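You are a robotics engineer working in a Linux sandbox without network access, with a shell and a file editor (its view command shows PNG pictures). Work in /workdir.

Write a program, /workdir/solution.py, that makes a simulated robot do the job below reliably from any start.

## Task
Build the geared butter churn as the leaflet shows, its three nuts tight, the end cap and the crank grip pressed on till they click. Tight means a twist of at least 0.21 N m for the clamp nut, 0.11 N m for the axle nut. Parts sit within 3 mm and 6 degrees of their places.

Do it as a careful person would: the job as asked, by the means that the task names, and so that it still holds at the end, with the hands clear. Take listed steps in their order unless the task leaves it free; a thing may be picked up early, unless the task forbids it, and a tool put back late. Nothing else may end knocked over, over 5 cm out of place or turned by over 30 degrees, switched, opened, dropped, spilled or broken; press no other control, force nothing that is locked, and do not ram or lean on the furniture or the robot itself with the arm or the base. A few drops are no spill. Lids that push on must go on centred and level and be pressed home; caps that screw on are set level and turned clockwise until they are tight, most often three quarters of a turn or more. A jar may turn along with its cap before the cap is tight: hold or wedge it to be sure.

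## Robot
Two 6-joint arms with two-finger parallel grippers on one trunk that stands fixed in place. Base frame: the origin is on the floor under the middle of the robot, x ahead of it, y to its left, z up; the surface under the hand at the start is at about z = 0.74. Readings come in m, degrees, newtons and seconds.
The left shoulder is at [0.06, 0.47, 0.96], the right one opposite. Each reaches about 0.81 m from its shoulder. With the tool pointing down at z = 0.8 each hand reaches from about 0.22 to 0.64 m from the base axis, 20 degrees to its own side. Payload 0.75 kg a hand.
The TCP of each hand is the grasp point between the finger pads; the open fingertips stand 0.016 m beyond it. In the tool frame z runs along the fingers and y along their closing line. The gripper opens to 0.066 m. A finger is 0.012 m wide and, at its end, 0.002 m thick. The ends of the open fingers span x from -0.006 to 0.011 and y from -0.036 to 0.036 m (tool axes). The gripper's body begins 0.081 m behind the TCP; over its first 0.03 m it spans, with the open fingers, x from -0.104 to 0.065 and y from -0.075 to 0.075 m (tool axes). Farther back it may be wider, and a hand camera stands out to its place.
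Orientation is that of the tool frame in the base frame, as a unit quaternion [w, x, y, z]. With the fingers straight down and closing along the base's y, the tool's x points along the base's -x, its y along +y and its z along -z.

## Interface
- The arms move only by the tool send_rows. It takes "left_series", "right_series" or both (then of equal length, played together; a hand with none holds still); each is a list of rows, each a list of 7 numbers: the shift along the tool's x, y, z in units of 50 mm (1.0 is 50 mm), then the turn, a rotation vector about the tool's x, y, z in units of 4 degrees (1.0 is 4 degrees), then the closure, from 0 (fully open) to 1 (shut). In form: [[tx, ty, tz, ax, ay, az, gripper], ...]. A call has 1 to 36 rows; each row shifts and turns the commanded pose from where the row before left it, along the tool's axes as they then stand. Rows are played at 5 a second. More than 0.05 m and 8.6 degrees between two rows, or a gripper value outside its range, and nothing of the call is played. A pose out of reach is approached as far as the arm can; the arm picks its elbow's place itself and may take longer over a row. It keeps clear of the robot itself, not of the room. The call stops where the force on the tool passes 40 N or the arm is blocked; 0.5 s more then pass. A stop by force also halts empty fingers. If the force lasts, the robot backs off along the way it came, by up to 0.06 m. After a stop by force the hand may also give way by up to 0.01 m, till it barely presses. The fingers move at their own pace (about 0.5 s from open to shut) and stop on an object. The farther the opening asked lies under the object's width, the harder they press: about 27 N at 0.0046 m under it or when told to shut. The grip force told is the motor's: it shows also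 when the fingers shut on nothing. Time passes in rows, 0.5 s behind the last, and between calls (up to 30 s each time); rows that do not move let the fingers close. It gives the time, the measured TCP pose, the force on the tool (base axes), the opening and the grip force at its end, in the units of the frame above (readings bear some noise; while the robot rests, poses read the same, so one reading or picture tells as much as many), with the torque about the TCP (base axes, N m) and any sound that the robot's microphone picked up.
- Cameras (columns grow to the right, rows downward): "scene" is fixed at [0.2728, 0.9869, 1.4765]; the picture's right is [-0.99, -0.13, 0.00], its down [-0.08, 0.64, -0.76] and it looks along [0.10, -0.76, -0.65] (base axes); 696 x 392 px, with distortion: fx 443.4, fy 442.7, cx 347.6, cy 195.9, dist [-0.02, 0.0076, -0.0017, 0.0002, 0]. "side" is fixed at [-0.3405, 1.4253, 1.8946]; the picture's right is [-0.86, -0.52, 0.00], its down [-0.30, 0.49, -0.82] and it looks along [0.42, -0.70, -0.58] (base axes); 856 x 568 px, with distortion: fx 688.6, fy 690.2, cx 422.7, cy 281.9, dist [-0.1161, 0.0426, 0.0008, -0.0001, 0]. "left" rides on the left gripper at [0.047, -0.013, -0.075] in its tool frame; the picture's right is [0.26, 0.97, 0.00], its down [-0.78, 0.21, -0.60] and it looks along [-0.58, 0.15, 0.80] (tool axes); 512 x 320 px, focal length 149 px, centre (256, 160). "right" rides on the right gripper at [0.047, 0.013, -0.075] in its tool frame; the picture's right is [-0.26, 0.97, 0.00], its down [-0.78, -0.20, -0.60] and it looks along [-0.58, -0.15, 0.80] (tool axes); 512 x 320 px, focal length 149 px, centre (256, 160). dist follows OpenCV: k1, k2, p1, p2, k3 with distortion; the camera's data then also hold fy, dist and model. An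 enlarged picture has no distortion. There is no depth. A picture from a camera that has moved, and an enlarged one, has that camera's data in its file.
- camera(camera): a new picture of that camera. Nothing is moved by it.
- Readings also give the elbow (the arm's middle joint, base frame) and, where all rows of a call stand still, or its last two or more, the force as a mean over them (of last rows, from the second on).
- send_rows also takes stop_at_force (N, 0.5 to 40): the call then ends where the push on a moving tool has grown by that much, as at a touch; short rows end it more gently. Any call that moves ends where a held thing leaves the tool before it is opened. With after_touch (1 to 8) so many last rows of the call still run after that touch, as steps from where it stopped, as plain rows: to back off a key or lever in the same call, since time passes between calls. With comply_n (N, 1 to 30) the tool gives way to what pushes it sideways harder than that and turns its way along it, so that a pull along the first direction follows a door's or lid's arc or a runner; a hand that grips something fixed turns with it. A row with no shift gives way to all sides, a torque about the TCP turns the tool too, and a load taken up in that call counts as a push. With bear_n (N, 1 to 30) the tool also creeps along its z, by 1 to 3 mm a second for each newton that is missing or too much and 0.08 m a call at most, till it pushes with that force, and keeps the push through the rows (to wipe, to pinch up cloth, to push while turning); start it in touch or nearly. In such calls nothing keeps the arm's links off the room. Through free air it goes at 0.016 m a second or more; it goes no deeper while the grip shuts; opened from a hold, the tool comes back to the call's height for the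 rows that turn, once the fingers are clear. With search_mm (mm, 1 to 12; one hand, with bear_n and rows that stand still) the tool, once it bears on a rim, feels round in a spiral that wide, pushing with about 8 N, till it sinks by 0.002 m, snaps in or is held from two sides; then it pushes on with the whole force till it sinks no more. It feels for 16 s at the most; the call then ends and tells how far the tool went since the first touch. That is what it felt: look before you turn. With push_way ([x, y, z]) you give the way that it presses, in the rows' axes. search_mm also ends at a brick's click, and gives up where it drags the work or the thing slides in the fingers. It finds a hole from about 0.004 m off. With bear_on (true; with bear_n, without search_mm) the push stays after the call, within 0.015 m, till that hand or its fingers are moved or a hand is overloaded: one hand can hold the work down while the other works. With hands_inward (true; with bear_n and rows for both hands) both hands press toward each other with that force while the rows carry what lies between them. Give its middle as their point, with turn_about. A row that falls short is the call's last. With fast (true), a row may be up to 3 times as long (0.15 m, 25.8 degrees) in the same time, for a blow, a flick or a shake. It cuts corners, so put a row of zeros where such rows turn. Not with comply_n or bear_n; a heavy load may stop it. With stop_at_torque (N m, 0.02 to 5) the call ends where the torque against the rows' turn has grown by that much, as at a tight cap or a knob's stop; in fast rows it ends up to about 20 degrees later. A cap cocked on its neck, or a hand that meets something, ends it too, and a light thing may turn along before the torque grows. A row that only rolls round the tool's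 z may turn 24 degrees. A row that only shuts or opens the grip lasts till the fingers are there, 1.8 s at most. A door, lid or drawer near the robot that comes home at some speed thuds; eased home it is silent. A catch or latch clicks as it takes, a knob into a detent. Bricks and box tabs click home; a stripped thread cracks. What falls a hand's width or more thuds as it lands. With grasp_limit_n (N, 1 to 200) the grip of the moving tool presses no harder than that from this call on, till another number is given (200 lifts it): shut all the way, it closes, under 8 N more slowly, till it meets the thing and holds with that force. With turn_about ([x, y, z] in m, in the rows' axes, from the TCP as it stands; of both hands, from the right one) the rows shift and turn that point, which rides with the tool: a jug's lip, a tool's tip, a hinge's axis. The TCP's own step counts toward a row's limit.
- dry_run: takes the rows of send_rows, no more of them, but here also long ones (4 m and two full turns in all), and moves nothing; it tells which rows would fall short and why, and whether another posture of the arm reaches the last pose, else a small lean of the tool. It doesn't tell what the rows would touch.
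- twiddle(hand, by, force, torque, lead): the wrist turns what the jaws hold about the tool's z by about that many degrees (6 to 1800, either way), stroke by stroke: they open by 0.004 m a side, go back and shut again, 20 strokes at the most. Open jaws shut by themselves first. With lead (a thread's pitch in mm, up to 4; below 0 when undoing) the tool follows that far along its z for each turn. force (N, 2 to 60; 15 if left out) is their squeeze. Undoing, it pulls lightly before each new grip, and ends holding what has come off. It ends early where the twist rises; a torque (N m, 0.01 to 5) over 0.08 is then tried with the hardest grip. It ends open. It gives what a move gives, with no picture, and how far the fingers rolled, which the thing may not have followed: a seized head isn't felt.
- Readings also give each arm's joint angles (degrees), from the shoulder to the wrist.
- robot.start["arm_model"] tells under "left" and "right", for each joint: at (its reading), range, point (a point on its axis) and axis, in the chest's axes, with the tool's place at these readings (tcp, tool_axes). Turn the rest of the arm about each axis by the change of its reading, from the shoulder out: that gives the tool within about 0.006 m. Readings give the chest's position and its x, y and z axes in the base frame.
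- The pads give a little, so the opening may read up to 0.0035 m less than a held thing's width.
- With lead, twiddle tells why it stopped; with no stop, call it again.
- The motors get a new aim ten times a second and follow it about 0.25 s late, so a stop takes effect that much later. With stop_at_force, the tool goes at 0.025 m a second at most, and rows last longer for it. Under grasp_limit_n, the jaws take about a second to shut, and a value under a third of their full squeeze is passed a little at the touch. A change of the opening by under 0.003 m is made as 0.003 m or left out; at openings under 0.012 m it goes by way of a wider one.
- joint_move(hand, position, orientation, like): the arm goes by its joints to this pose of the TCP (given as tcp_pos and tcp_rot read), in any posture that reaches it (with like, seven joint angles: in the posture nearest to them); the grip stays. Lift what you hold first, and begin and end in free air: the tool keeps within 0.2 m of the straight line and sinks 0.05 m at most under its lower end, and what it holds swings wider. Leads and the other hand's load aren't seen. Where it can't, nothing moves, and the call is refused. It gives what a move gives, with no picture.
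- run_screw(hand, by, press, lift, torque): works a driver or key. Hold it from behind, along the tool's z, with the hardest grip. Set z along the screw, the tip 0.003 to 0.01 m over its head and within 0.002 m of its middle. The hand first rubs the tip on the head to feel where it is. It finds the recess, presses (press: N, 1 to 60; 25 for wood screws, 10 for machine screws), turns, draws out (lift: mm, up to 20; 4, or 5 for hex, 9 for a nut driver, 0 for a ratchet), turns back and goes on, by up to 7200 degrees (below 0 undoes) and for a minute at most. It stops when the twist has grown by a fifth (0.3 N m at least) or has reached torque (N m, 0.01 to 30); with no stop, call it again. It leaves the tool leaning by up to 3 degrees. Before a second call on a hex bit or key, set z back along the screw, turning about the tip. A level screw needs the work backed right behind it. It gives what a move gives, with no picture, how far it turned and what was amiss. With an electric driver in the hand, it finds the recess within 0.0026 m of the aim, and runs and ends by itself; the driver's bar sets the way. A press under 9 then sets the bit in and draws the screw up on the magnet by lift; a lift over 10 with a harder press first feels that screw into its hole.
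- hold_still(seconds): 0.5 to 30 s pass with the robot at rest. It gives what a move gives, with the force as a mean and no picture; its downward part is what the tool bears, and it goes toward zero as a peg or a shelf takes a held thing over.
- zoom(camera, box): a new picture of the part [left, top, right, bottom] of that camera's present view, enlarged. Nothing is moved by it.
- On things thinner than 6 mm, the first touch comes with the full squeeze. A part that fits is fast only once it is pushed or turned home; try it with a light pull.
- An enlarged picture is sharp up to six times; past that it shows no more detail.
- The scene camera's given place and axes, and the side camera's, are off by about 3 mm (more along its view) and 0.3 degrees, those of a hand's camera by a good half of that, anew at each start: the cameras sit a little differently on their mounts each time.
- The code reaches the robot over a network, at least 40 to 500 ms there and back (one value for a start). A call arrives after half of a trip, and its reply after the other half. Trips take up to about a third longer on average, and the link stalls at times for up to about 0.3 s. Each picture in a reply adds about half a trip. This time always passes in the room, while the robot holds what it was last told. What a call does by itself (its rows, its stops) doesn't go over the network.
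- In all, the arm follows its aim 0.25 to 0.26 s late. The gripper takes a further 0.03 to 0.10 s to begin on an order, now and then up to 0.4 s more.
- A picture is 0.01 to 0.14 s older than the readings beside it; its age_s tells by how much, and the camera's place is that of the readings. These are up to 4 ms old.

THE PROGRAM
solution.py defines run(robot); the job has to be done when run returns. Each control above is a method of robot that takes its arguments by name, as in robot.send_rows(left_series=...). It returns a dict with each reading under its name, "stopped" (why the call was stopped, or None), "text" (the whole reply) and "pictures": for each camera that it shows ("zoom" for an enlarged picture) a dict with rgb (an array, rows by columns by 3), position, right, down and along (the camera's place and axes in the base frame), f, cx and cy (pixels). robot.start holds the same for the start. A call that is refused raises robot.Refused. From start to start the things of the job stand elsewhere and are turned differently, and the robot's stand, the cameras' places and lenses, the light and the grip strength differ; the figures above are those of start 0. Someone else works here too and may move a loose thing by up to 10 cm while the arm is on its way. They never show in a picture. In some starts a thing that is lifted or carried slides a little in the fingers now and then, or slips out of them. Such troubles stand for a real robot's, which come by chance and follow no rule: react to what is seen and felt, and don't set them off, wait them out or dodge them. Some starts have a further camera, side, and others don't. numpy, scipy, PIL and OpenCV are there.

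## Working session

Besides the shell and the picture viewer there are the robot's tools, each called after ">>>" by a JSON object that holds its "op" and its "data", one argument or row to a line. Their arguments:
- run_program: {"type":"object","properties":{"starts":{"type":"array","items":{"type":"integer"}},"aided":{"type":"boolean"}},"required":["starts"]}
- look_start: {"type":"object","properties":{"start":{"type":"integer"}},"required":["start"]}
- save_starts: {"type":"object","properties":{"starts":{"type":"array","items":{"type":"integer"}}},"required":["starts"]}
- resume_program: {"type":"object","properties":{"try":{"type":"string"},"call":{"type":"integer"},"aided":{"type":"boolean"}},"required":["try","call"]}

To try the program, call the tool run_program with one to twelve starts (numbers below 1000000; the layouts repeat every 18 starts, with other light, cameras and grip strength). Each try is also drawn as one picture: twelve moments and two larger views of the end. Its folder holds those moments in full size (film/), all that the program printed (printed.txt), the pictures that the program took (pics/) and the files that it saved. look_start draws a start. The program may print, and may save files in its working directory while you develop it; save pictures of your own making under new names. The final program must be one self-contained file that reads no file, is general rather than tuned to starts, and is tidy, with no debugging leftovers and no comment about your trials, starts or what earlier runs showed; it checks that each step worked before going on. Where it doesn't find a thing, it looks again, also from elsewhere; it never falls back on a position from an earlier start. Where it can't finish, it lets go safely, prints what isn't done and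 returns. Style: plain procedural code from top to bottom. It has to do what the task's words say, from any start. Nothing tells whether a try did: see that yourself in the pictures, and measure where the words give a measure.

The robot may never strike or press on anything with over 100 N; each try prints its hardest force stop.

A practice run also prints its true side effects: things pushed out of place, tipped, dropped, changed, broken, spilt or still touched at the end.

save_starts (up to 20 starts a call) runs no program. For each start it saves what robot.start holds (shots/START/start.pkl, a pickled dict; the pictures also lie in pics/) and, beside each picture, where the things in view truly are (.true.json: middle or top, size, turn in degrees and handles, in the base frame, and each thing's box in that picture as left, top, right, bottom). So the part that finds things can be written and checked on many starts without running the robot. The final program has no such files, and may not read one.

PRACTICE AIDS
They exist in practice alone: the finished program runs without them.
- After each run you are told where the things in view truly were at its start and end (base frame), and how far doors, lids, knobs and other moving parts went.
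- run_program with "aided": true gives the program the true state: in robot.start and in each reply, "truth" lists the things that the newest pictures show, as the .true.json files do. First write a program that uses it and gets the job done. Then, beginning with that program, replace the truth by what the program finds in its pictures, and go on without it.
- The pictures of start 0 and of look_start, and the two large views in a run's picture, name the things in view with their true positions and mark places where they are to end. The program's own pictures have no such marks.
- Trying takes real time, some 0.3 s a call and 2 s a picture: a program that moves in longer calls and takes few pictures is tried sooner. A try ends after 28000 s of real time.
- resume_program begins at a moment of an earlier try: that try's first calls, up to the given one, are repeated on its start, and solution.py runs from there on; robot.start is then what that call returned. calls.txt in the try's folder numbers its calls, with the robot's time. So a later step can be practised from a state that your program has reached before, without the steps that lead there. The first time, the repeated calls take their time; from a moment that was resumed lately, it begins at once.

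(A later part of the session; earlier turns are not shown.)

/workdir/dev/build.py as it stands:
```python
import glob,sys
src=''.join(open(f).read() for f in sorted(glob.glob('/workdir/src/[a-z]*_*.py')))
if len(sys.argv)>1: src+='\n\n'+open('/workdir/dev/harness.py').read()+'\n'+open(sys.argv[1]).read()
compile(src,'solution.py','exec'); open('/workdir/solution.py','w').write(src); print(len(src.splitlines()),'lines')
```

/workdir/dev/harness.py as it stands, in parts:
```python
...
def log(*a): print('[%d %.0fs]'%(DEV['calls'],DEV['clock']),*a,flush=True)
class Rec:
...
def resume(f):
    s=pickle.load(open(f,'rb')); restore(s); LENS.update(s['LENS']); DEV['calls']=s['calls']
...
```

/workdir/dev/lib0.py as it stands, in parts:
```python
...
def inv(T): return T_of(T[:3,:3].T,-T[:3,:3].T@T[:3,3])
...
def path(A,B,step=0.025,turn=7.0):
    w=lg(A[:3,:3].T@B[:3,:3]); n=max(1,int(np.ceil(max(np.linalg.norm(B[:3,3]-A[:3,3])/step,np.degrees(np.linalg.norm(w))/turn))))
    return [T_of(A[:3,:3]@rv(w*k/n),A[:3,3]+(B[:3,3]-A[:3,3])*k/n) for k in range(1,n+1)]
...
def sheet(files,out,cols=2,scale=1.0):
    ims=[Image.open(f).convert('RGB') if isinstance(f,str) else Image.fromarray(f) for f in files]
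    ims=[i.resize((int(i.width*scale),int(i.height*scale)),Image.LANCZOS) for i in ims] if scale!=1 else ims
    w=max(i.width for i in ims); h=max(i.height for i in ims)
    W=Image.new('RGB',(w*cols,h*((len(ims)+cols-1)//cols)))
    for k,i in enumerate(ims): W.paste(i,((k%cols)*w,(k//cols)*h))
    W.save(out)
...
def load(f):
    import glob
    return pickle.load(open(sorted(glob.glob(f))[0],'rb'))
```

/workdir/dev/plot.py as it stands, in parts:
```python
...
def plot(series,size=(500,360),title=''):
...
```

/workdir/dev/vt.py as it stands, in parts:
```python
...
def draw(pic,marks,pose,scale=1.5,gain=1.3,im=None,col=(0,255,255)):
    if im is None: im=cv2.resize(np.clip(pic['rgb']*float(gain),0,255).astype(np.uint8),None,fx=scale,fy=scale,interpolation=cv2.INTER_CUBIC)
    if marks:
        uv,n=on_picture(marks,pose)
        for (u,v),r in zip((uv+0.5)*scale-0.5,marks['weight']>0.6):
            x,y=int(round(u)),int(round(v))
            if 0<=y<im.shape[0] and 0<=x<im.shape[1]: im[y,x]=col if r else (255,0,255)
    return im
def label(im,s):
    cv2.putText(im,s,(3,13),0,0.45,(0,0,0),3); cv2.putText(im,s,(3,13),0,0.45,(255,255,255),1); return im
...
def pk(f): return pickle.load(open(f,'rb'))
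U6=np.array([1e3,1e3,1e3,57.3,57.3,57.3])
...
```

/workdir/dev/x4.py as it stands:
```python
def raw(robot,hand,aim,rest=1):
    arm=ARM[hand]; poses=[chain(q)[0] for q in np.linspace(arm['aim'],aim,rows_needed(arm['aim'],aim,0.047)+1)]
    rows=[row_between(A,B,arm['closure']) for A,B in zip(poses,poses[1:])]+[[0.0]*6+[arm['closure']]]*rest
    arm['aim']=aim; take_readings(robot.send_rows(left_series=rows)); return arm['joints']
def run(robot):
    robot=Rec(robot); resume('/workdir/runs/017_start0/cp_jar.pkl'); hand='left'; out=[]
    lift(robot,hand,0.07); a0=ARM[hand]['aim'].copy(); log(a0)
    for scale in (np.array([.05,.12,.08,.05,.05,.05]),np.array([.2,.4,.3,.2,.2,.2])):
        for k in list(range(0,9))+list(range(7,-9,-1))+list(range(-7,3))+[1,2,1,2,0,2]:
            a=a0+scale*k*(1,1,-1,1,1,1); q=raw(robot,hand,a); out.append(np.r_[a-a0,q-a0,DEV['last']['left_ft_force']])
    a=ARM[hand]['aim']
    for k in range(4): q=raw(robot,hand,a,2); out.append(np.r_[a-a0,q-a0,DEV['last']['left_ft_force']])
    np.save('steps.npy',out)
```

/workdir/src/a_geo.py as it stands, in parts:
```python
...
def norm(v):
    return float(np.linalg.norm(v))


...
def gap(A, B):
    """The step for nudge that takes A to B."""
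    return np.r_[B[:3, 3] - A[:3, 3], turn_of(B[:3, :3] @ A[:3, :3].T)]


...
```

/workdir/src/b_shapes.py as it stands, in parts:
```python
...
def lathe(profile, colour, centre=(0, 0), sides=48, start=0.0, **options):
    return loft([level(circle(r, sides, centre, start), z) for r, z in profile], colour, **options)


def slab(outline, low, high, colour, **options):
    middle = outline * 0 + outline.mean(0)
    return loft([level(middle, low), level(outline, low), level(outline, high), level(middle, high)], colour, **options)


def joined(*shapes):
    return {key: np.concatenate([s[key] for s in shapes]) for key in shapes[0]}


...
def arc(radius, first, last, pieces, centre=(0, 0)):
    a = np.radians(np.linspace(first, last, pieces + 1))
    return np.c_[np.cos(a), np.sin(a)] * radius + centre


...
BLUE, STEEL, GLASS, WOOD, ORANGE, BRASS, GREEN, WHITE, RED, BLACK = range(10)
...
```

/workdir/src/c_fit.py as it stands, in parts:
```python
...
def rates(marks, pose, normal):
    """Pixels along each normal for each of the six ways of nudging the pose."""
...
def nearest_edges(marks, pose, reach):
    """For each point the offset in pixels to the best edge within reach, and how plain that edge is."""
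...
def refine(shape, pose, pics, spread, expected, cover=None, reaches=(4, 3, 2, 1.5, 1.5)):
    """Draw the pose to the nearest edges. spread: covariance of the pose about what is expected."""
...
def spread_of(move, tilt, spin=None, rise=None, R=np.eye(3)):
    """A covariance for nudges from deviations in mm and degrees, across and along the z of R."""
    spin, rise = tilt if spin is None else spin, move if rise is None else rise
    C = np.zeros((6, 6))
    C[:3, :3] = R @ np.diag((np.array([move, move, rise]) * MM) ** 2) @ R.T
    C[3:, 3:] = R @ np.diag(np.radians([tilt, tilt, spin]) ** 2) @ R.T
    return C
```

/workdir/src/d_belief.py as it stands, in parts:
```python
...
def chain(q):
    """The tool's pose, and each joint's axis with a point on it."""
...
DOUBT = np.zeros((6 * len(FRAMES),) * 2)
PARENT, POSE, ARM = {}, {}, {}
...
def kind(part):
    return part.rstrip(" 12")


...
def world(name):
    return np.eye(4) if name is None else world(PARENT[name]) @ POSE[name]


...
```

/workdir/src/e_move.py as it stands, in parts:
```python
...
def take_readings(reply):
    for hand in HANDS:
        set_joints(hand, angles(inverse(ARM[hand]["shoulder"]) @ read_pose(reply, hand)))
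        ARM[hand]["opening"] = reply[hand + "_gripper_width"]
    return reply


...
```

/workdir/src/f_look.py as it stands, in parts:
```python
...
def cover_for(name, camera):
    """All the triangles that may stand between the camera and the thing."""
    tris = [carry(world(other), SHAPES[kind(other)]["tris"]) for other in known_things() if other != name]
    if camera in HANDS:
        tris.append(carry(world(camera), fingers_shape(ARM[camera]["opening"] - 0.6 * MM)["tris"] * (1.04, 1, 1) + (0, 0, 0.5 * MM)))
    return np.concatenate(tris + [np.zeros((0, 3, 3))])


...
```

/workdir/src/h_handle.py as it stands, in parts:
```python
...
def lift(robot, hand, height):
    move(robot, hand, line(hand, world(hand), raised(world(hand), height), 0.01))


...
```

```bash
cd /workdir; cat dev/plot.py; cat dev/shapefit.py | head -60
```

```text
import numpy as np, cv2
def plot(series,size=(500,360),title=''):
    im=np.full((size[1],size[0],3),255,np.uint8)
    al=np.vstack([np.c_[x,y] for x,y in series]); lo=al.min(0); hi=al.max(0); hi=np.maximum(hi,lo+1e-9)
    f=lambda x,y:np.c_[45+(np.array(x)-lo[0])/(hi[0]-lo[0])*(size[0]-55),size[1]-25-(np.array(y)-lo[1])/(hi[1]-lo[1])*(size[1]-45)].astype(np.int32)
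    for t in np.linspace(0,1,5):
        v=lo+(hi-lo)*t; p=f([v[0]],[v[1]])[0]
        cv2.line(im,(45,p[1]),(size[0],p[1]),(220,220,220)); cv2.line(im,(p[0],0),(p[0],size[1]-25),(220,220,220))
        cv2.putText(im,'%.3g'%v[1],(0,p[1]),0,0.4,(0,0,0)); cv2.putText(im,'%.3g'%v[0],(p[0]-20,size[1]-8),0,0.4,(0,0,0))
    cols=[(200,0,0),(0,140,0),(0,0,220),(200,120,0),(160,0,160),(0,150,150)]
    for k,(x,y) in enumerate(series):
        P=f(x,y); cv2.polylines(im,[P],False,cols[k%6],1,cv2.LINE_AA)
        for p in P: cv2.circle(im,tuple(int(v) for v in p),2,cols[k%6],-1)
    cv2.putText(im,title,(50,14),0,0.5,(0,0,0)); return im
from vt import *
def m_stand(P):
    a,b,c=P['a'],P['b'],P['c']
    o=np.concatenate([arc(c,k*90,k*90+90,3,(sx*(a-c),sy*(b-c))) for k,(sx,sy) in enumerate(((1,1),(-1,1),(-1,-1),(1,-1)))])
    s=joined(slab(o,0,P['h'],0),lathe([(P['ri'],P['h']),(P['ro'],P['h']),(P['ro'],P['hr']),(P['rc'],P['hr']),(P['ri'],P['hc']),(P['ri'],P['h']),(P['ro'],P['h'])][1:],0))
    for x in (-1,1): s=joined(s,lathe([(P['rr'],P['h']),(P['rr'],P['ht']-1),(P['rr']-1,P['ht']),(0,P['ht'])],1,(x*P['x'],0),16))
    return s
def m_plate(P):
    R,w,x,y,b=P['R'],P['w'],P['x'],P['y'],P['b']
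    e=np.degrees(np.arcsin(w/R)); g=np.degrees(np.arccos((R*R+y*y-b*b)/(2*R*y))); k=np.degrees(np.arccos((R*R-y*y-b*b)/(2*b*y)))
    o=np.concatenate([arc(w,-90,90,8,(x,0)),arc(R,e,90-g,8),arc(b,90-k,90+k,10,(0,y))[1:-1],arc(R,90+g,180-e,8),arc(w,90,270,8,(-x,0)),arc(R,180+e,360-e,20)])
    h=P['h']
    hole=lambda r,c,n,st:lathe([(r+0.1,0),(r,0),(r,h),(r+0.1,h)][::-1],0,c,n,st,crease=45)
    return joined(slab(o,0,h,0,crease=40),hole(P['r0'],(0,0),24,0),hole(P['r1'],(x,0),20,0),hole(P['r1'],(-x,0),20,0),
        lathe([(P['rb'],h),(P['rb'],P['hb']),(0,P['hb'])],0,(0,y),24),lathe([(P['ra'],P['hb']),(P['ra'],P['ha']),(P['rt'],P['ha']+0.01),(P['rt'],P['ht']-1),(P['rt']-1,P['ht']),(0,P['ht'])],1,(0,y),16))
def m_nut(P):
    r,c,h=P['r'],P['c'],P['h']
    return lathe([(P['ri'],0),(P['rc'],0),(P['rc'],P['hc']),(r-c,P['hc']),(r,P['hc']+c),(r,h-c),(r-c,h),(P['rh'],h),(P['ri'],h-(P['rh']-P['ri'])),(P['ri'],0),(P['rc'],0)][:-1],0,crease=50)
def m_cap(P):
    return lathe([(0,0),(P['r']-0.4,0),(P['r'],0.4),(P['r'],P['h1']),(P['r2'],P['h']),(0,P['h'])],0,crease=60)
def m_sgear(P):
    o=teeth(12,[(P['r0'],P['w0']),(P['r1'],P['w1']),(P['r2'],P['w2'])])
    q=circle(P['s']*np.sqrt(2),4,start=45)
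    return joined(slab(o,0,P['h'],0,crease=40),lathe([(P['rh'],P['h']),(P['rh'],P['H']),(0,P['H'])],0),loft([level(q*1.02,P['H']),level(q,P['H']),level(q,0)],0))
def m_lgear(P):
    o=teeth(28,[(P['r0'],P['w0']),(P['r1'],P['w1']),(P['r2'],P['w2'])])
    return joined(slab(o,0,P['h'],0,crease=40),lathe([(P['rh'],P['h']),(P['rh'],P['H']),(P['ri'],P['H']),(P['ri'],0)],0),lathe([(P['rp'],P['h']),(P['rp'],P['hp']-1.5),(P['rp']-1.2,P['hp']),(0,P['hp'])],1,(0,P['y']),16))
def m_ring(P):
    return lathe([(P['ri'],0),(P['rl']-1.5,0),(P['rl'],2),(P['rl'],P['h1']),(P['ro'],P['h1']),(P['ro'],P['h']),(P['ri'],P['h']),(P['ri'],0),(P['rl']-1.5,0)],0,sides=64,crease=60)
def m_grip(P):
    return lathe([(0,0),(P['r0']-0.8,0),(P['r0'],0.8),(P['r1'],P['z1']),(P['r2'],P['z2']),(P['r3'],P['z3']),(P['r4'],P['z4']),(0,P['z4'])],0,sides=32,crease=70)
def m_paddle(P):
    w,t,c=P['w'],P['t'],P['c']
    o=np.concatenate([arc(c,k*90,k*90+90,2,(sx*(w-c),sy)) for k,(sx,sy) in enumerate(((1,P['h']-c),(-1,P['h']-c),(-1,c),(1,c)))])
    blade=placed(slab(o,-t,t,0,crease=60),frame(about_x(90)))
    wins=[placed(loft([level(q,t+0.01),level(q*1.0,-t-0.01)],0),frame(about_x(90))) for q in []]
    s=P['s']*np.sqrt(2)
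    return joined(blade,placed(blade,frame(about_z(90))),lathe([(0,0),(P['rh'],0),(P['rh'],P['hh']-3),(P['rh']-2.5,P['hh']),(0,P['hh'])],0,sides=24,crease=70),
      lathe([(P['rs'],P['hh']),(P['rs'],P['hs']),(0,P['hs'])],1,sides=16),lathe([(s,P['hs']),(s,P['hq']-3),(s*0.7,P['hq']),(0,P['hq'])],1,sides=4,start=45),lathe([(P['rp'],P['hq']),(P['rp'],P['ht']-1.2),(P['rp']-0.9,P['ht']),(0,P['ht'])],1,sides=12,crease=70))
def m_jar(P):
    s=lathe([(0,0),(P['r']-1,0),(P['r'],1),(P['r'],P['h']),(P['ri'],P['h']),(P['ri'],P['hb']),(0,P['hb'])],0,sides=64,crease=60)
    s=joined(s,lathe([(P['rp'],P['hb']),(P['rp'],P['hp']-4),(P['rp']-2,P['hp']),(0,P['hp'])],1,sides=12,crease=70))
    s['tris']=s['tris'][:1]
    return s
SH_={'churn stand':(m_stand,dict(a=90,b=62,c=16,h=10,ri=51.5,ro=58,rc=54,hr=20,hc=17,rr=4,ht=147,x=72)),
'gear plate':(m_plate,dict(R=53,w=14,x=72,y=50,b=17,h=6,r0=8.6,r1=5,rb=11,hb=16,ra=4,ha=46,rt=3.2,ht=63)),
'clamp nut':(m_nut,dict(r=13.8,c=0.7,h=16,rc=8,hc=4,ri=4.1,rh=5.1)),
'axle nut':(m_nut,dict(r=12.3,c=0.7,h=16,rc=7.5,hc=4,ri=3.3,rh=4.2)),
'shaft bush':(m_nut,dict(r=11.8,c=0.5,h=16,rc=8,hc=6,ri=4.3,rh=5.1)),
'end cap':(m_cap,dict(r=7.8,h1=13,r2=5,h=15)),
'small gear':(m_sgear,dict(r0=11.7,w0=1.6,r1=15,w1=1.4,r2=17.5,w2=0.4,h=8,rh=9,H=18,s=3.35)),
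'large gear':(m_lgear,dict(r0=31.7,w0=2,r1=35,w1=1.5,r2=37.5,w2=0.5,h=8,rh=11,H=28,ri=4.4,rp=3,hp=26,y=25)),
'seal ring':(m_ring,dict(ri=42,rl=46.3,ro=52,h1=8,h=12)),
'crank grip':(m_grip,dict(r0=9.3,r1=9.3,z1=20,r2=11.3,z2=36,r3=10.3,z3=44,r4=6,z4=48)),
'churn paddle':(m_paddle,dict(w=40,t=3,c=4,h=68,rh=8,hh=76,rs=4,hs=124,s=3,hq=144,rp=2,ht=151)),
'churn jar':(m_jar,dict(r=50,ri=47,h=110,hb=4,rp=3,hp=44))}
def truth_pose(t):
    c=np.array(t['centre']); R=about_z(t['yaw'])
    if t['name']=='crank grip':
        R=R@about_y(-87); return frame(R,c-R[:,2]*0.024)
```

```bash
cd /workdir; cat > /tmp/p.py <<'E'
import sys; sys.path.insert(0,'/workdir/dev')
import numpy as np,os
from plot import plot
from lib0 import sheet
d=np.load('/workdir/runs/018_start0/steps.npy'); n=41
ims=[plot([(d[:n,j],d[:n,6+j]),(d[n:,j],d[n:,6+j])],title='j%d'%j) for j in range(6)]
ims+= [plot([(np.arange(len(d)),d[:,j]-d[:,6+j]) for j in js],title=str(js)) for js in ((0,1),(2,3),(4,5))]
if os.path.exists('/tmp/a.png'): os.remove('/tmp/a.png')
sheet(ims,'/tmp/a.png',3)
E
python3 /tmp/p.py
```

```text
(no output)
```

View /tmp/a.png

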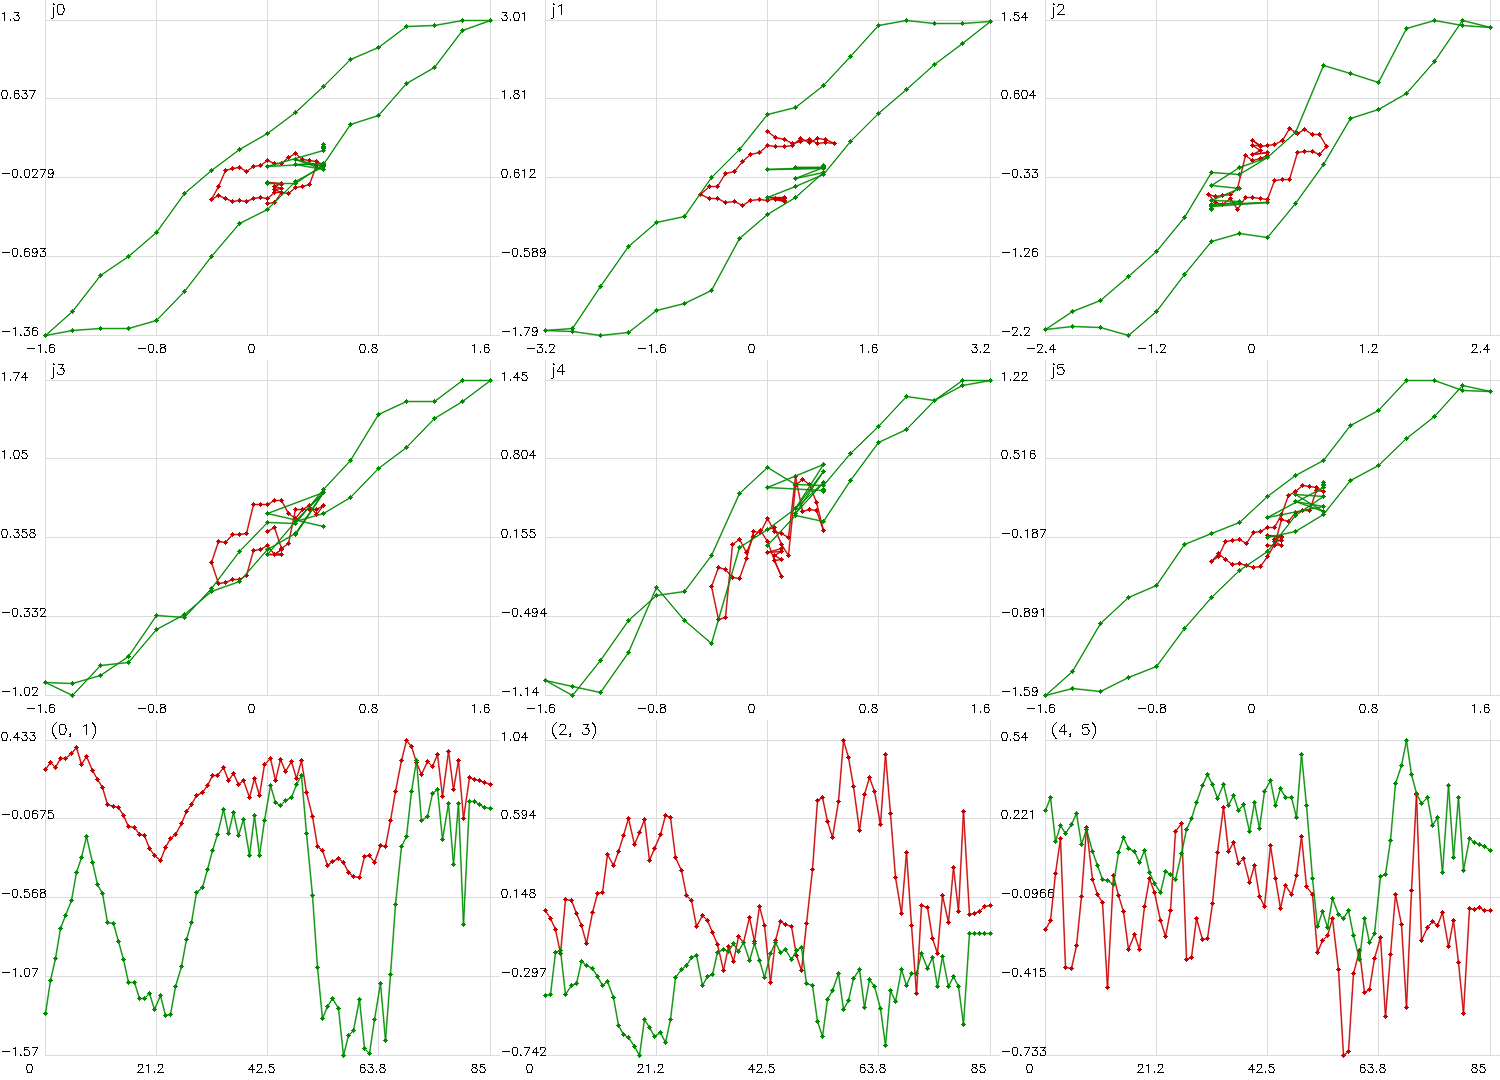

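```bash
cd /workdir; sed -i "s/DEV\['last'\]\['left_ft_force'\]\])/DEV['last']['left_joint angles'],DEV['last']['left_tcp_pos'],DEV['last']['left_tcp_rot'],DEV['last']['left_elbow'],a])/" dev/x4.py; python3 dev/build.py dev/x4.py; grep -n "def fk" -A14 dev/lib0.py
```

```text
1175 lines
32:def fk(h,q):
33-    q=np.asarray(q)*SG[h]
34-    R=Rz(q[0])@Ry(q[1]); p=SH[h]+R@[0.05955,0,0.3]
35-    R=R@Ry(q[2]); p=p+R@[0,0,L2]
36-    R=R@Rz(q[3])@Ry(q[4])@Rz(q[5]); p=p+R@[0,0,L3]
37-    return T_of(R,p)
38-def ik(h,T):
39-    w=T[:3,3]-L3*T[:3,2]-SH[h]
40-    q0=np.arctan2(w[1],w[0]); r=np.hypot(w[0],w[1]); d=np.linalg.norm(w)
41-    c=(d*d-L1*L1-L2*L2)/(2*L1*L2)
42-    if c>1: return None
43-    e=np.arccos(c); a=np.arctan2(r,w[2])-np.arctan2(L2*np.sin(e),L1+L2*c)
44-    q1=a-A1; q2=e+A1
45-    M=(rv([0,0,q0])@rv([0,q1+q2,0])).T@T[:3,:3]
46-    q4=np.arccos(np.clip(M[2,2],-1,1)); q3=np.arctan2(M[1,2],M[0,2]); q5=np.arctan2(M[2,1],-M[2,0])
```

>>> {"op": "resume_program", "data": {
  "try": "017_start0",
  "call": 57,
  "aided": true
}}

```text
start 0: the program ran to its end; ended at 147 s after 87 calls; force stops 0; side effects: none; picture: runs/019_start0/film.png
truly, at the start (base frame, m): churn stand middle [0.454, 0.229, 0.814], turned -85.0 degrees; churn jar middle [0.627, 0.451, 0.795], turned 114.0 degrees; churn paddle middle [0.422, 0.591, 0.816], turned 21.0 degrees; seal ring middle [0.636, 0.203, 0.746], turned -142.0 degrees; gear plate middle [0.538, 0.028, 0.771], turned -90.0 degrees; shaft bush middle [0.575, 0.347, 0.748], turned 125.0 degrees; small gear middle [0.295, 0.221, 0.749], turned -172.0 degrees; large gear middle [0.361, -0.253, 0.754], turned -15.0 degrees; clamp nut middle [0.311, 0.314, 0.748], turned -61.0 degrees; clamp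 nut middle [0.397, 0.002, 0.748], turned 97.0 degrees; axle nut middle [0.284, 0.071, 0.748], turned 123.0 degrees; end cap middle [0.387, 0.427, 0.747], turned -54.0 degrees; crank grip middle [0.432, -0.119, 0.751], turned -132.0 degrees; leaflet middle [0.732, -0.122, 0.873], turned -86.0 degrees
truly, at the end (base frame, m): churn stand middle [0.454, 0.229, 0.814], turned -85.0 degrees; churn jar middle [0.454, 0.229, 0.809], turned 120.0 degrees; churn paddle middle [0.422, 0.591, 0.816], turned 21.0 degrees; seal ring middle [0.636, 0.203, 0.746], turned -142.0 degrees; gear plate middle [0.538, 0.028, 0.771], turned -90.0 degrees; shaft bush middle [0.575, 0.347, 0.748], turned 125.0 degrees; small gear middle [0.295, 0.221, 0.749], turned -172.0 degrees; large gear middle [0.361, -0.253, 0.754], turned -15.0 degrees; clamp nut middle [0.311, 0.314, 0.748], turned -61.0 degrees; clamp nut middle [0.397, 0.002, 0.748], turned 97.0 degrees; axle nut middle [0.284, 0.071, 0.748], turned 123.0 degrees; end cap middle [0.387, 0.427, 0.747], turned -54.0 degrees; crank grip middle [0.432, -0.119, 0.751], turned -132.0 degrees; leaflet middle [0.732, -0.122, 0.873], turned -86.0 degrees
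[58 60s] [-36.08  22.07  77.63  -3.21  78.36  -2.39]
```

```bash
cd /workdir; cat > /tmp/p.py <<'E'
import sys; sys.path.insert(0,'/workdir/dev')
from vt import *
import os
from plot import plot
d=np.load('/workdir/runs/019_start0/steps.npy'); n=41; print(d.shape); print(d[:3,12:])
J=d[:,12:19][:,[0,1,3,4,5,6]]; a0=d[0,-6:]-d[0,:6]; q=d[:,6:12]+a0
sg=np.array([np.sign(np.corrcoef(J[:,j],q[:,j])[0,1]) for j in range(6)]); print(sg,np.median(J*sg-q,0),np.std(J*sg-q,0))
Jq=J*sg
e=np.array([gap(chain(a)[0],chain(b)[0]) for a,b in zip(Jq,q)])*U6; print(e.mean(0),e.std(0))
ims=[plot([(d[:n,j],Jq[:n,j]-a0[j]),(d[n:,j],Jq[n:,j]-a0[j])],title='j%d'%j) for j in range(6)]
if os.path.exists('/tmp/a.png'): os.remove('/tmp/a.png')
sheet(ims,'/tmp/a.png',3)
E
python3 /tmp/p.py
```

```text
(86, 35)
[[ 36.3    23.4     0.     77.5     2.9    78.6     2.5     0.433   0.184   0.955  -0.004   0.285   0.958  -0.024   0.2     0.367   1.212 -36.077  22.071  77.628  -3.208  78.36   -2.389]
 [ 36.3    23.4     0.     77.4     2.9    78.6     2.5     0.434   0.184   0.956  -0.003   0.285   0.958  -0.025   0.2     0.367   1.212 -36.027  22.191  77.548  -3.158  78.41   -2.339]
 [ 36.2    23.4     0.     77.4     2.9    78.5     2.4     0.434   0.183   0.956  -0.002   0.286   0.958  -0.026   0.2     0.367   1.212 -35.977  22.311  77.468  -3.108  78.46   -2.289]]
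[-1.  1.  1. -1.  1. -1.] [ 0.007  0.053 -0.037 -0.007  0.038  0.054] [0.039 0.05  0.08  0.051 0.076 0.063]
[-0.116 -0.036  0.204 -0.019 -0.037  0.046] [0.238 0.287 0.285 0.055 0.062 0.059]
```

View /tmp/a.png

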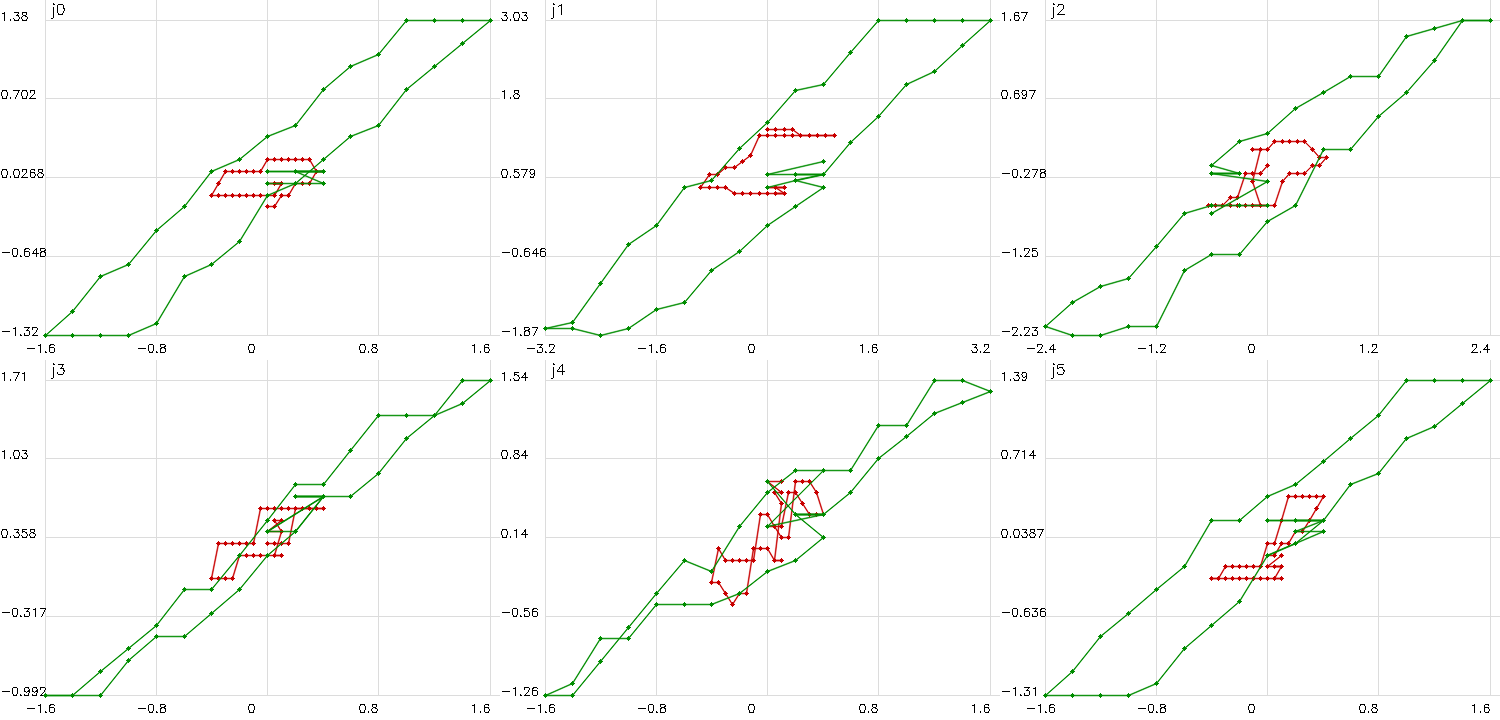

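```bash
cd /workdir; cat > dev/x4.py <<'E'
def run(robot):
    robot=Rec(robot); resume('/workdir/runs/017_start0/cp_jar.pkl'); hand='left'; out=[]
    lift(robot,hand,0.07); c=ARM[hand]['closure']; Z=[0.0]*6+[c]
    def go(tag,rows,n=7,**kw):
        Q=[]; P=[]
        for k in range(n):
            rr=[[v*(-1)**k for v in r[:6]]+[c] for r in rows] if 'alt' in tag else [list(r[:6])+[c] for r in rows]
            r=take_readings(robot.send_rows(left_series=rr,**kw)); Q.append(ARM[hand]['joints']); P.append(world(hand)[:3,3]*1e3)
        Q=np.array(Q); P=np.array(P); log(tag,'j4',(Q[:,4]-Q[0,4]).round(2),'j3',(Q[:,3]-Q[0,3]).round(2),'x',(P[:,0]-P[0,0]).round(1),'y',(P[:,1]-P[0,1]).round(1),'z',(P[:,2]-P[0,2]).round(1))
    go('zero',[Z,Z]); go('1e-6',[[0,0,1e-6,0,0,0],Z]); go('0.05mm',[[0,0,1e-3,0,0,0],Z]); go('0.2mm',[[0,0,4e-3,0,0,0],Z]); go('1mm',[[0,0,0.02,0,0,0],Z],10)
    go('1mm norest',[[0,0,0.02,0,0,0]],10); go('5x0.2mm',[[0,0,0.004,0,0,0]]*5+[Z],10)
    go('roll .2',[[0,0,0,0,0,0.05],Z]); go('1mm force',[[0,0,0.02,0,0,0],Z],10,stop_at_force=20); go('-4mm',[[0,0,-0.08,0,0,0],Z],10)
E
python3 dev/build.py dev/x4.py
```

```text
1174 lines
```

>>> {"op": "resume_program", "data": {
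  "try": "017_start0",
  "call": 57,
  "aided": true
}}

```text
start 0: the program ran to its end; ended at 152 s after 86 calls; force stops 0; side effects: none; picture: runs/020_start0/film.png
truly, at the start (base frame, m): churn stand middle [0.454, 0.229, 0.814], turned -85.0 degrees; churn jar middle [0.627, 0.451, 0.795], turned 114.0 degrees; churn paddle middle [0.422, 0.591, 0.816], turned 21.0 degrees; seal ring middle [0.636, 0.203, 0.746], turned -142.0 degrees; gear plate middle [0.538, 0.028, 0.771], turned -90.0 degrees; shaft bush middle [0.575, 0.347, 0.748], turned 125.0 degrees; small gear middle [0.295, 0.221, 0.749], turned -172.0 degrees; large gear middle [0.361, -0.253, 0.754], turned -15.0 degrees; clamp nut middle [0.311, 0.314, 0.748], turned -61.0 degrees; clamp nut middle [0.397, 0.002, 0.748], turned 97.0 degrees; axle nut middle [0.284, 0.071, 0.748], turned 123.0 degrees; end cap middle [0.387, 0.427, 0.747], turned -54.0 degrees; crank grip middle [0.432, -0.119, 0.751], turned -132.0 degrees; leaflet middle [0.732, -0.122, 0.873], turned -86.0 degrees
truly, at the end (base frame, m): churn stand middle [0.454, 0.229, 0.814], turned -85.0 degrees; churn jar middle [0.454, 0.229, 0.809], turned 120.0 degrees; churn paddle middle [0.422, 0.591, 0.816], turned 21.0 degrees; seal ring middle [0.636, 0.203, 0.746], turned -142.0 degrees; gear plate middle [0.538, 0.028, 0.771], turned -90.0 degrees; shaft bush middle [0.575, 0.347, 0.748], turned 125.0 degrees; small gear middle [0.295, 0.221, 0.749], turned -172.0 degrees; large gear middle [0.361, -0.253, 0.754], turned -15.0 degrees; clamp nut middle [0.311, 0.314, 0.748], turned -61.0 degrees; clamp nut middle [0.397, 0.002, 0.748], turned 97.0 degrees; axle nut middle [0.284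, 0.071, 0.748], turned 123.0 degrees; end cap middle [0.387, 0.427, 0.747], turned -54.0 degrees; crank grip middle [0.432, -0.119, 0.751], turned -132.0 degrees; leaflet middle [0.732, -0.122, 0.873], turned -86.0 degrees
.06 -0.15] j3 [ 0.    0.   -0.07 -0.07 -0.14 -0.14 -0.1 ] x [0.  0.  0.2 0.3 0.4 0.6 0.7] y [ 0.  -0.2 -0.3 -0.3 -0.3 -0.4 -0.4] z [0.  0.4 0.7 0.9 1.2 1.6 1.9]
[72 75s] 1e-6 j4 [0.   0.02 0.06 0.1  0.22 0.25 0.09] j3 [ 0.   -0.    0.    0.    0.    0.   -0.07] x [0.  0.1 0.1 0.2 0.4 0.4 0.5] y [ 0.   0.1  0.1  0.1 -0.1 -0.1 -0.1] z [0.  0.1 0.3 0.5 1.  1.2 1.4]
[79 82s] 0.05mm j4 [ 0.   -0.1  -0.1  -0.08 -0.06 -0.05 -0.03] j3 [0.   0.04 0.04 0.04 0.04 0.04 0.04] x [0.  0.1 0.2 0.2 0.2 0.2 0.2] y [ 0.  -0.1 -0.  -0.  -0.   0.1  0.2] z [0.  0.2 0.2 0.3 0.4 0.5 0.7]
[86 88s] 0.2mm j4 [ 0.   -0.14 -0.39 -0.39 -0.39 -0.4  -0.38] j3 [0.   0.04 0.11 0.11 0.11 0.11 0.11] x [0.  0.  0.6 0.6 0.6 0.6 0.6] y [ 0.   0.1 -0.2 -0.2 -0.2 -0.1 -0.1] z [0.  0.1 0.  0.  0.  0.  0.1]
[96 99s] 1mm j4 [ 0.   -0.11 -0.54 -0.66 -0.66 -0.86 -1.01 -1.13 -1.45 -1.58] j3 [0.   0.04 0.03 0.07 0.07 0.03 0.07 0.11 0.07 0.11] x [ 0.   0.3 -0.1  0.3  0.3 -0.2 -0.1  0.3  0.6  0.9] y [ 0.  -0.3  0.2 -0.1 -0.   0.1 -0.  -0.2 -0.4 -0.6] z [ 0.   0.  -2.1 -2.2 -2.2 -3.9 -4.  -4.1 -4.1 -4.2]
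[106 107s] 1mm norest j4 [ 0.   -0.03 -0.32 -0.49 -0.67 -0.73 -1.11 -1.15 -1.31 -1.46] j3 [ 0.   -0.   -0.   -0.01 -0.08 -0.08 -0.05 -0.05 -0.05 -0.05] x [ 0.  -0.1 -0.5 -0.3  0.2  0.1  0.1  0.1 -0.2  0. ] y [ 0.   0.   0.5  0.3 -0.  -0.   0.1  0.2  0.4  0.3] z [ 0.  -0.1 -1.4 -2.6 -2.8 -3.1 -4.4 -4.6 -5.3 -6.3]
[116 125s] 5x0.2mm j4 [ 0.   -0.34 -0.32 -0.64 -0.64 -0.77 -0.99 -1.08 -1.15 -1.34] j3 [ 0.   -0.04 -0.08 -0.04 -0.09 -0.09 -0.05 -0.05 -0.09 -0.1 ] x [0.  0.5 0.5 0.6 0.5 0.3 0.6 0.9 0.5 1.3] y [ 0.  -0.4 -0.2 -0.3 -0.1 -0.3 -0.4 -0.6 -0.4 -0.8] z [ 0.  -0.3 -1.  -2.1 -2.9 -3.6 -4.2 -5.  -6.  -7.8]
[123 132s] roll .2 j4 [ 0.   -0.03 -0.1  -0.02 -0.03  0.09  0.06] j3 [ 0.   -0.   -0.01  0.07  0.07  0.28  0.28] x [ 0.   0.  -0.4 -0.5 -0.5 -0.1 -0.2] y [0.  0.  0.2 0.2 0.2 0.8 0.8] z [ 0.  -0.2 -0.4 -1.1 -1.2 -1.1 -1.2]
[133 142s] 1mm force j4 [ 0.   -0.15 -0.19 -0.52 -0.68 -1.02 -1.23 -1.32 -1.57 -1.63] j3 [ 0.   -0.08 -0.08 -0.12 -0.12  0.03  0.03 -0.01 -0.02 -0.02] x [0.  0.6 0.5 1.  1.3 0.9 0.9 0.9 0.3 0.1] y [ 0.  -0.5 -0.5 -0.9 -1.  -1.  -1.1 -0.8 -0.6 -0.5] z [ 0.  -0.2 -0.4 -0.6 -1.8 -3.  -4.3 -5.7 -6.8 -7. ]
[143 152s] -4mm j4 [0.   0.63 1.4  2.06 2.79 3.33 4.06 4.51 5.41 5.94] j3 [ 0.    0.04 -0.07 -0.03  0.02 -0.02  0.06 -0.    0.01  0.01] x [ 0.  -1.7 -2.1 -2.4 -2.5 -2.9 -3.  -3.1 -2.1 -2.2] y [0.  1.3 1.6 1.9 1.8 1.7 2.  2.  1.5 1.9] z [ 0.   0.   2.2  4.4  6.6  9.1 12.4 16.4 20.9 24.2]
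```

```bash
cd /workdir; cat runs/020_start0/printed.txt
```

```text
[65 68s] zero j4 [ 0.    0.08 -0.05 -0.   -0.15 -0.06 -0.15] j3 [ 0.    0.   -0.07 -0.07 -0.14 -0.14 -0.1 ] x [0.  0.  0.2 0.3 0.4 0.6 0.7] y [ 0.  -0.2 -0.3 -0.3 -0.3 -0.4 -0.4] z [0.  0.4 0.7 0.9 1.2 1.6 1.9]
[72 75s] 1e-6 j4 [0.   0.02 0.06 0.1  0.22 0.25 0.09] j3 [ 0.   -0.    0.    0.    0.    0.   -0.07] x [0.  0.1 0.1 0.2 0.4 0.4 0.5] y [ 0.   0.1  0.1  0.1 -0.1 -0.1 -0.1] z [0.  0.1 0.3 0.5 1.  1.2 1.4]
[79 82s] 0.05mm j4 [ 0.   -0.1  -0.1  -0.08 -0.06 -0.05 -0.03] j3 [0.   0.04 0.04 0.04 0.04 0.04 0.04] x [0.  0.1 0.2 0.2 0.2 0.2 0.2] y [ 0.  -0.1 -0.  -0.  -0.   0.1  0.2] z [0.  0.2 0.2 0.3 0.4 0.5 0.7]
[86 88s] 0.2mm j4 [ 0.   -0.14 -0.39 -0.39 -0.39 -0.4  -0.38] j3 [0.   0.04 0.11 0.11 0.11 0.11 0.11] x [0.  0.  0.6 0.6 0.6 0.6 0.6] y [ 0.   0.1 -0.2 -0.2 -0.2 -0.1 -0.1] z [0.  0.1 0.  0.  0.  0.  0.1]
[96 99s] 1mm j4 [ 0.   -0.11 -0.54 -0.66 -0.66 -0.86 -1.01 -1.13 -1.45 -1.58] j3 [0.   0.04 0.03 0.07 0.07 0.03 0.07 0.11 0.07 0.11] x [ 0.   0.3 -0.1  0.3  0.3 -0.2 -0.1  0.3  0.6  0.9] y [ 0.  -0.3  0.2 -0.1 -0.   0.1 -0.  -0.2 -0.4 -0.6] z [ 0.   0.  -2.1 -2.2 -2.2 -3.9 -4.  -4.1 -4.1 -4.2]
[106 107s] 1mm norest j4 [ 0.   -0.03 -0.32 -0.49 -0.67 -0.73 -1.11 -1.15 -1.31 -1.46] j3 [ 0.   -0.   -0.   -0.01 -0.08 -0.08 -0.05 -0.05 -0.05 -0.05] x [ 0.  -0.1 -0.5 -0.3  0.2  0.1  0.1  0.1 -0.2  0. ] y [ 0.   0.   0.5  0.3 -0.  -0.   0.1  0.2  0.4  0.3] z [ 0.  -0.1 -1.4 -2.6 -2.8 -3.1 -4.4 -4.6 -5.3 -6.3]
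[116 125s] 5x0.2mm j4 [ 0.   -0.34 -0.32 -0.64 -0.64 -0.77 -0.99 -1.08 -1.15 -1.34] j3 [ 0.   -0.04 -0.08 -0.04 -0.09 -0.09 -0.05 -0.05 -0.09 -0.1 ] x [0.  0.5 0.5 0.6 0.5 0.3 0.6 0.9 0.5 1.3] y [ 0.  -0.4 -0.2 -0.3 -0.1 -0.3 -0.4 -0.6 -0.4 -0.8] z [ 0.  -0.3 -1.  -2.1 -2.9 -3.6 -4.2 -5.  -6.  -7.8]
[123 132s] roll .2 j4 [ 0.   -0.03 -0.1  -0.02 -0.03  0.09  0.06] j3 [ 0.   -0.   -0.01  0.07  0.07  0.28  0.28] x [ 0.   0.  -0.4 -0.5 -0.5 -0.1 -0.2] y [0.  0.  0.2 0.2 0.2 0.8 0.8] z [ 0.  -0.2 -0.4 -1.1 -1.2 -1.1 -1.2]
[133 142s] 1mm force j4 [ 0.   -0.15 -0.19 -0.52 -0.68 -1.02 -1.23 -1.32 -1.57 -1.63] j3 [ 0.   -0.08 -0.08 -0.12 -0.12  0.03  0.03 -0.01 -0.02 -0.02] x [0.  0.6 0.5 1.  1.3 0.9 0.9 0.9 0.3 0.1] y [ 0.  -0.5 -0.5 -0.9 -1.  -1.  -1.1 -0.8 -0.6 -0.5] z [ 0.  -0.2 -0.4 -0.6 -1.8 -3.  -4.3 -5.7 -6.8 -7. ]
[143 152s] -4mm j4 [0.   0.63 1.4  2.06 2.79 3.33 4.06 4.51 5.41 5.94] j3 [ 0.    0.04 -0.07 -0.03  0.02 -0.02  0.06 -0.    0.01  0.01] x [ 0.  -1.7 -2.1 -2.4 -2.5 -2.9 -3.  -3.1 -2.1 -2.2] y [0.  1.3 1.6 1.9 1.8 1.7 2.  2.  1.5 1.9] z [ 0.   0.   2.2  4.4  6.6  9.1 12.4 16.4 20.9 24.2]
```

```bash
cd /workdir
cat > dev/sf.py <<'E'
from vt import *
import os
def restore(s):
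    for k in ('PARENT','POSE','ARM'): globals()[k].clear(); globals()[k].update(s[k])
    DOUBT[:]=s['DOUBT']
def shots_of(name,runs,every=1):
    out=[]
    for r in runs:
        for f in sorted(glob.glob('/workdir/runs/%s*/o*.pkl'%r)):
            d=pk(f)
            if kind(d['name'])==name:
                restore(d['state']); p=dict(d['pics'][0],slopes={}); out.append(dict(pic=p,pose=d['pose'],cover=cover_for(d['name'],p['camera']),f=f[14:17]+f[-8:-4]))
    return out[::every]
def shapefit(make,P,sig,shots,its=5,spread=spread_of(3,1)):
    P=dict(P); P0=dict(P); keys=[k for k in P if sig.get(k,0)>0]; n=len(keys)
    for it in range(its):
        S=make(P); dS=[]
        for k in keys:
            S2=make(dict(P,**{k:P[k]+0.01})); assert len(S2['edges'])==len(S['edges']),k; dS.append((S2['edges'][:,:2]-S['edges'][:,:2])/0.01)
        A=np.diag([1/sig[k]**2 for k in keys]); b=A@np.array([P0[k]-P[k] for k in keys]); ms=[]
        for s in shots:
            f=refine(S,s['pose'],[s['pic']],spread,s['pose'],s['cover'],(4,3,2,2) if it<2 else (2,1.5))
            s['match']=f['match']
            if f['match']<0.3: continue
            s['pose']=f['pose']; v=s['marks']=f['views'][0]; ms.append(f['match']); reach=6 if it<2 else 3 if it<its-1 else 2
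            uv,nr,off,plain=nearest_edges(v,s['pose'],reach); J=rates(v,s['pose'],nr); E=S['edges'][v['edge']]
            t=(np.linalg.norm(v['points']-E[:,0],axis=1)/np.linalg.norm(E[:,1]-E[:,0],axis=1))[:,None]
            K=np.array([((d[v['edge'],0]*(1-t)+d[v['edge'],1]*t)@s['pose'][:3,:3].T*J[:,:3]).sum(1) for d in dS]).T
            w=v['weight']*plain/(1+(off/(0.6*reach))**2)**2*min(v['spacing']/12,1)/0.25
            Hp=np.linalg.inv(J.T@(J*w[:,None])+np.linalg.inv(spread)); C=K.T@(J*w[:,None])
            A=A+K.T@(K*w[:,None])-C@Hp@C.T; b=b+K.T@(w*off)-C@Hp@J.T@(w*off)
        x=np.linalg.solve(A,b); sd=np.sqrt(np.diag(np.linalg.inv(A)))
        for k,v in zip(keys,x): P[k]+=v
        print(it,len(ms),'match %.3f'%np.mean(ms))
    print(' '.join('%s=%.2f(%.2f)'%(k,P[k],e) for k,e in zip(keys,sd))); return P
def view(shots,scale=1.5,cols=2):
    if os.path.exists('/tmp/a.png'): os.remove('/tmp/a.png')
    sheet([label(cv2.resize(draw(s['pic'],s.get('marks'),s['pose'],scale*512/s['pic']['rgb'].shape[1]),(int(512*scale),int(320*scale))),'%s %.2f'%(s['f'],s.get('match',0))) for s in shots],'/tmp/a.png',cols)
E
cat > /tmp/s.py <<'E'
import sys; sys.path.insert(0,'/workdir/dev')
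from sf import *
def make(P):
    a,b,c=P['a']-P['c'],P['b']-P['c'],P['c']
    base=np.concatenate([arc(c,90*k,90*k+90,3,q) for k,q in enumerate(((a,b),(-a,b),(-a,-b),(a,-b)))])
    ring=lathe([(P['ro'],P['h']),(P['ro'],P['hr']),(P['rc'],P['hr']),(P['ri'],P['hc']),(P['ri'],P['hf']),(0,P['hf'])],BLUE)
    rods=[lathe([(P['rr'],P['h']),(P['rr'],P['ht']-1),(P['rr']-1,P['ht']),(0,P['ht'])],STEEL,(x,0),16,crease=50) for x in (-P['x'],P['x'])]
    return joined(slab(base,P['z0'],P['h'],BLUE),ring,*rods)
P=dict(a=90,b=62,c=20,z0=0,h=10,ro=58,hr=22,rc=53.5,ri=51.7,hc=18.3,hf=10,rr=4,ht=147,x=72.2)
sh=shots_of('stand',['013','015','016','017']); print(len(sh))
P=shapefit(make,P,{k:2 for k in P if k not in('ht','a')},sh,7)
view([sh[k] for k in (1,3,5,-6)])
E
python3 /tmp/s.py
```

```text
13
0 13 match 0.653
1 13 match 0.696
2 13 match 0.729
3 13 match 0.744
4 13 match 0.743
5 13 match 0.745
6 13 match 0.745
b=61.91(0.03) c=19.69(0.09) z0=2.73(0.20) h=12.26(0.13) ro=57.98(0.04) hr=25.07(0.12) rc=53.41(0.04) ri=53.23(0.16) hc=18.33(1.99) hf=10.00(2.00) rr=3.95(0.01) x=72.21(0.05)
```

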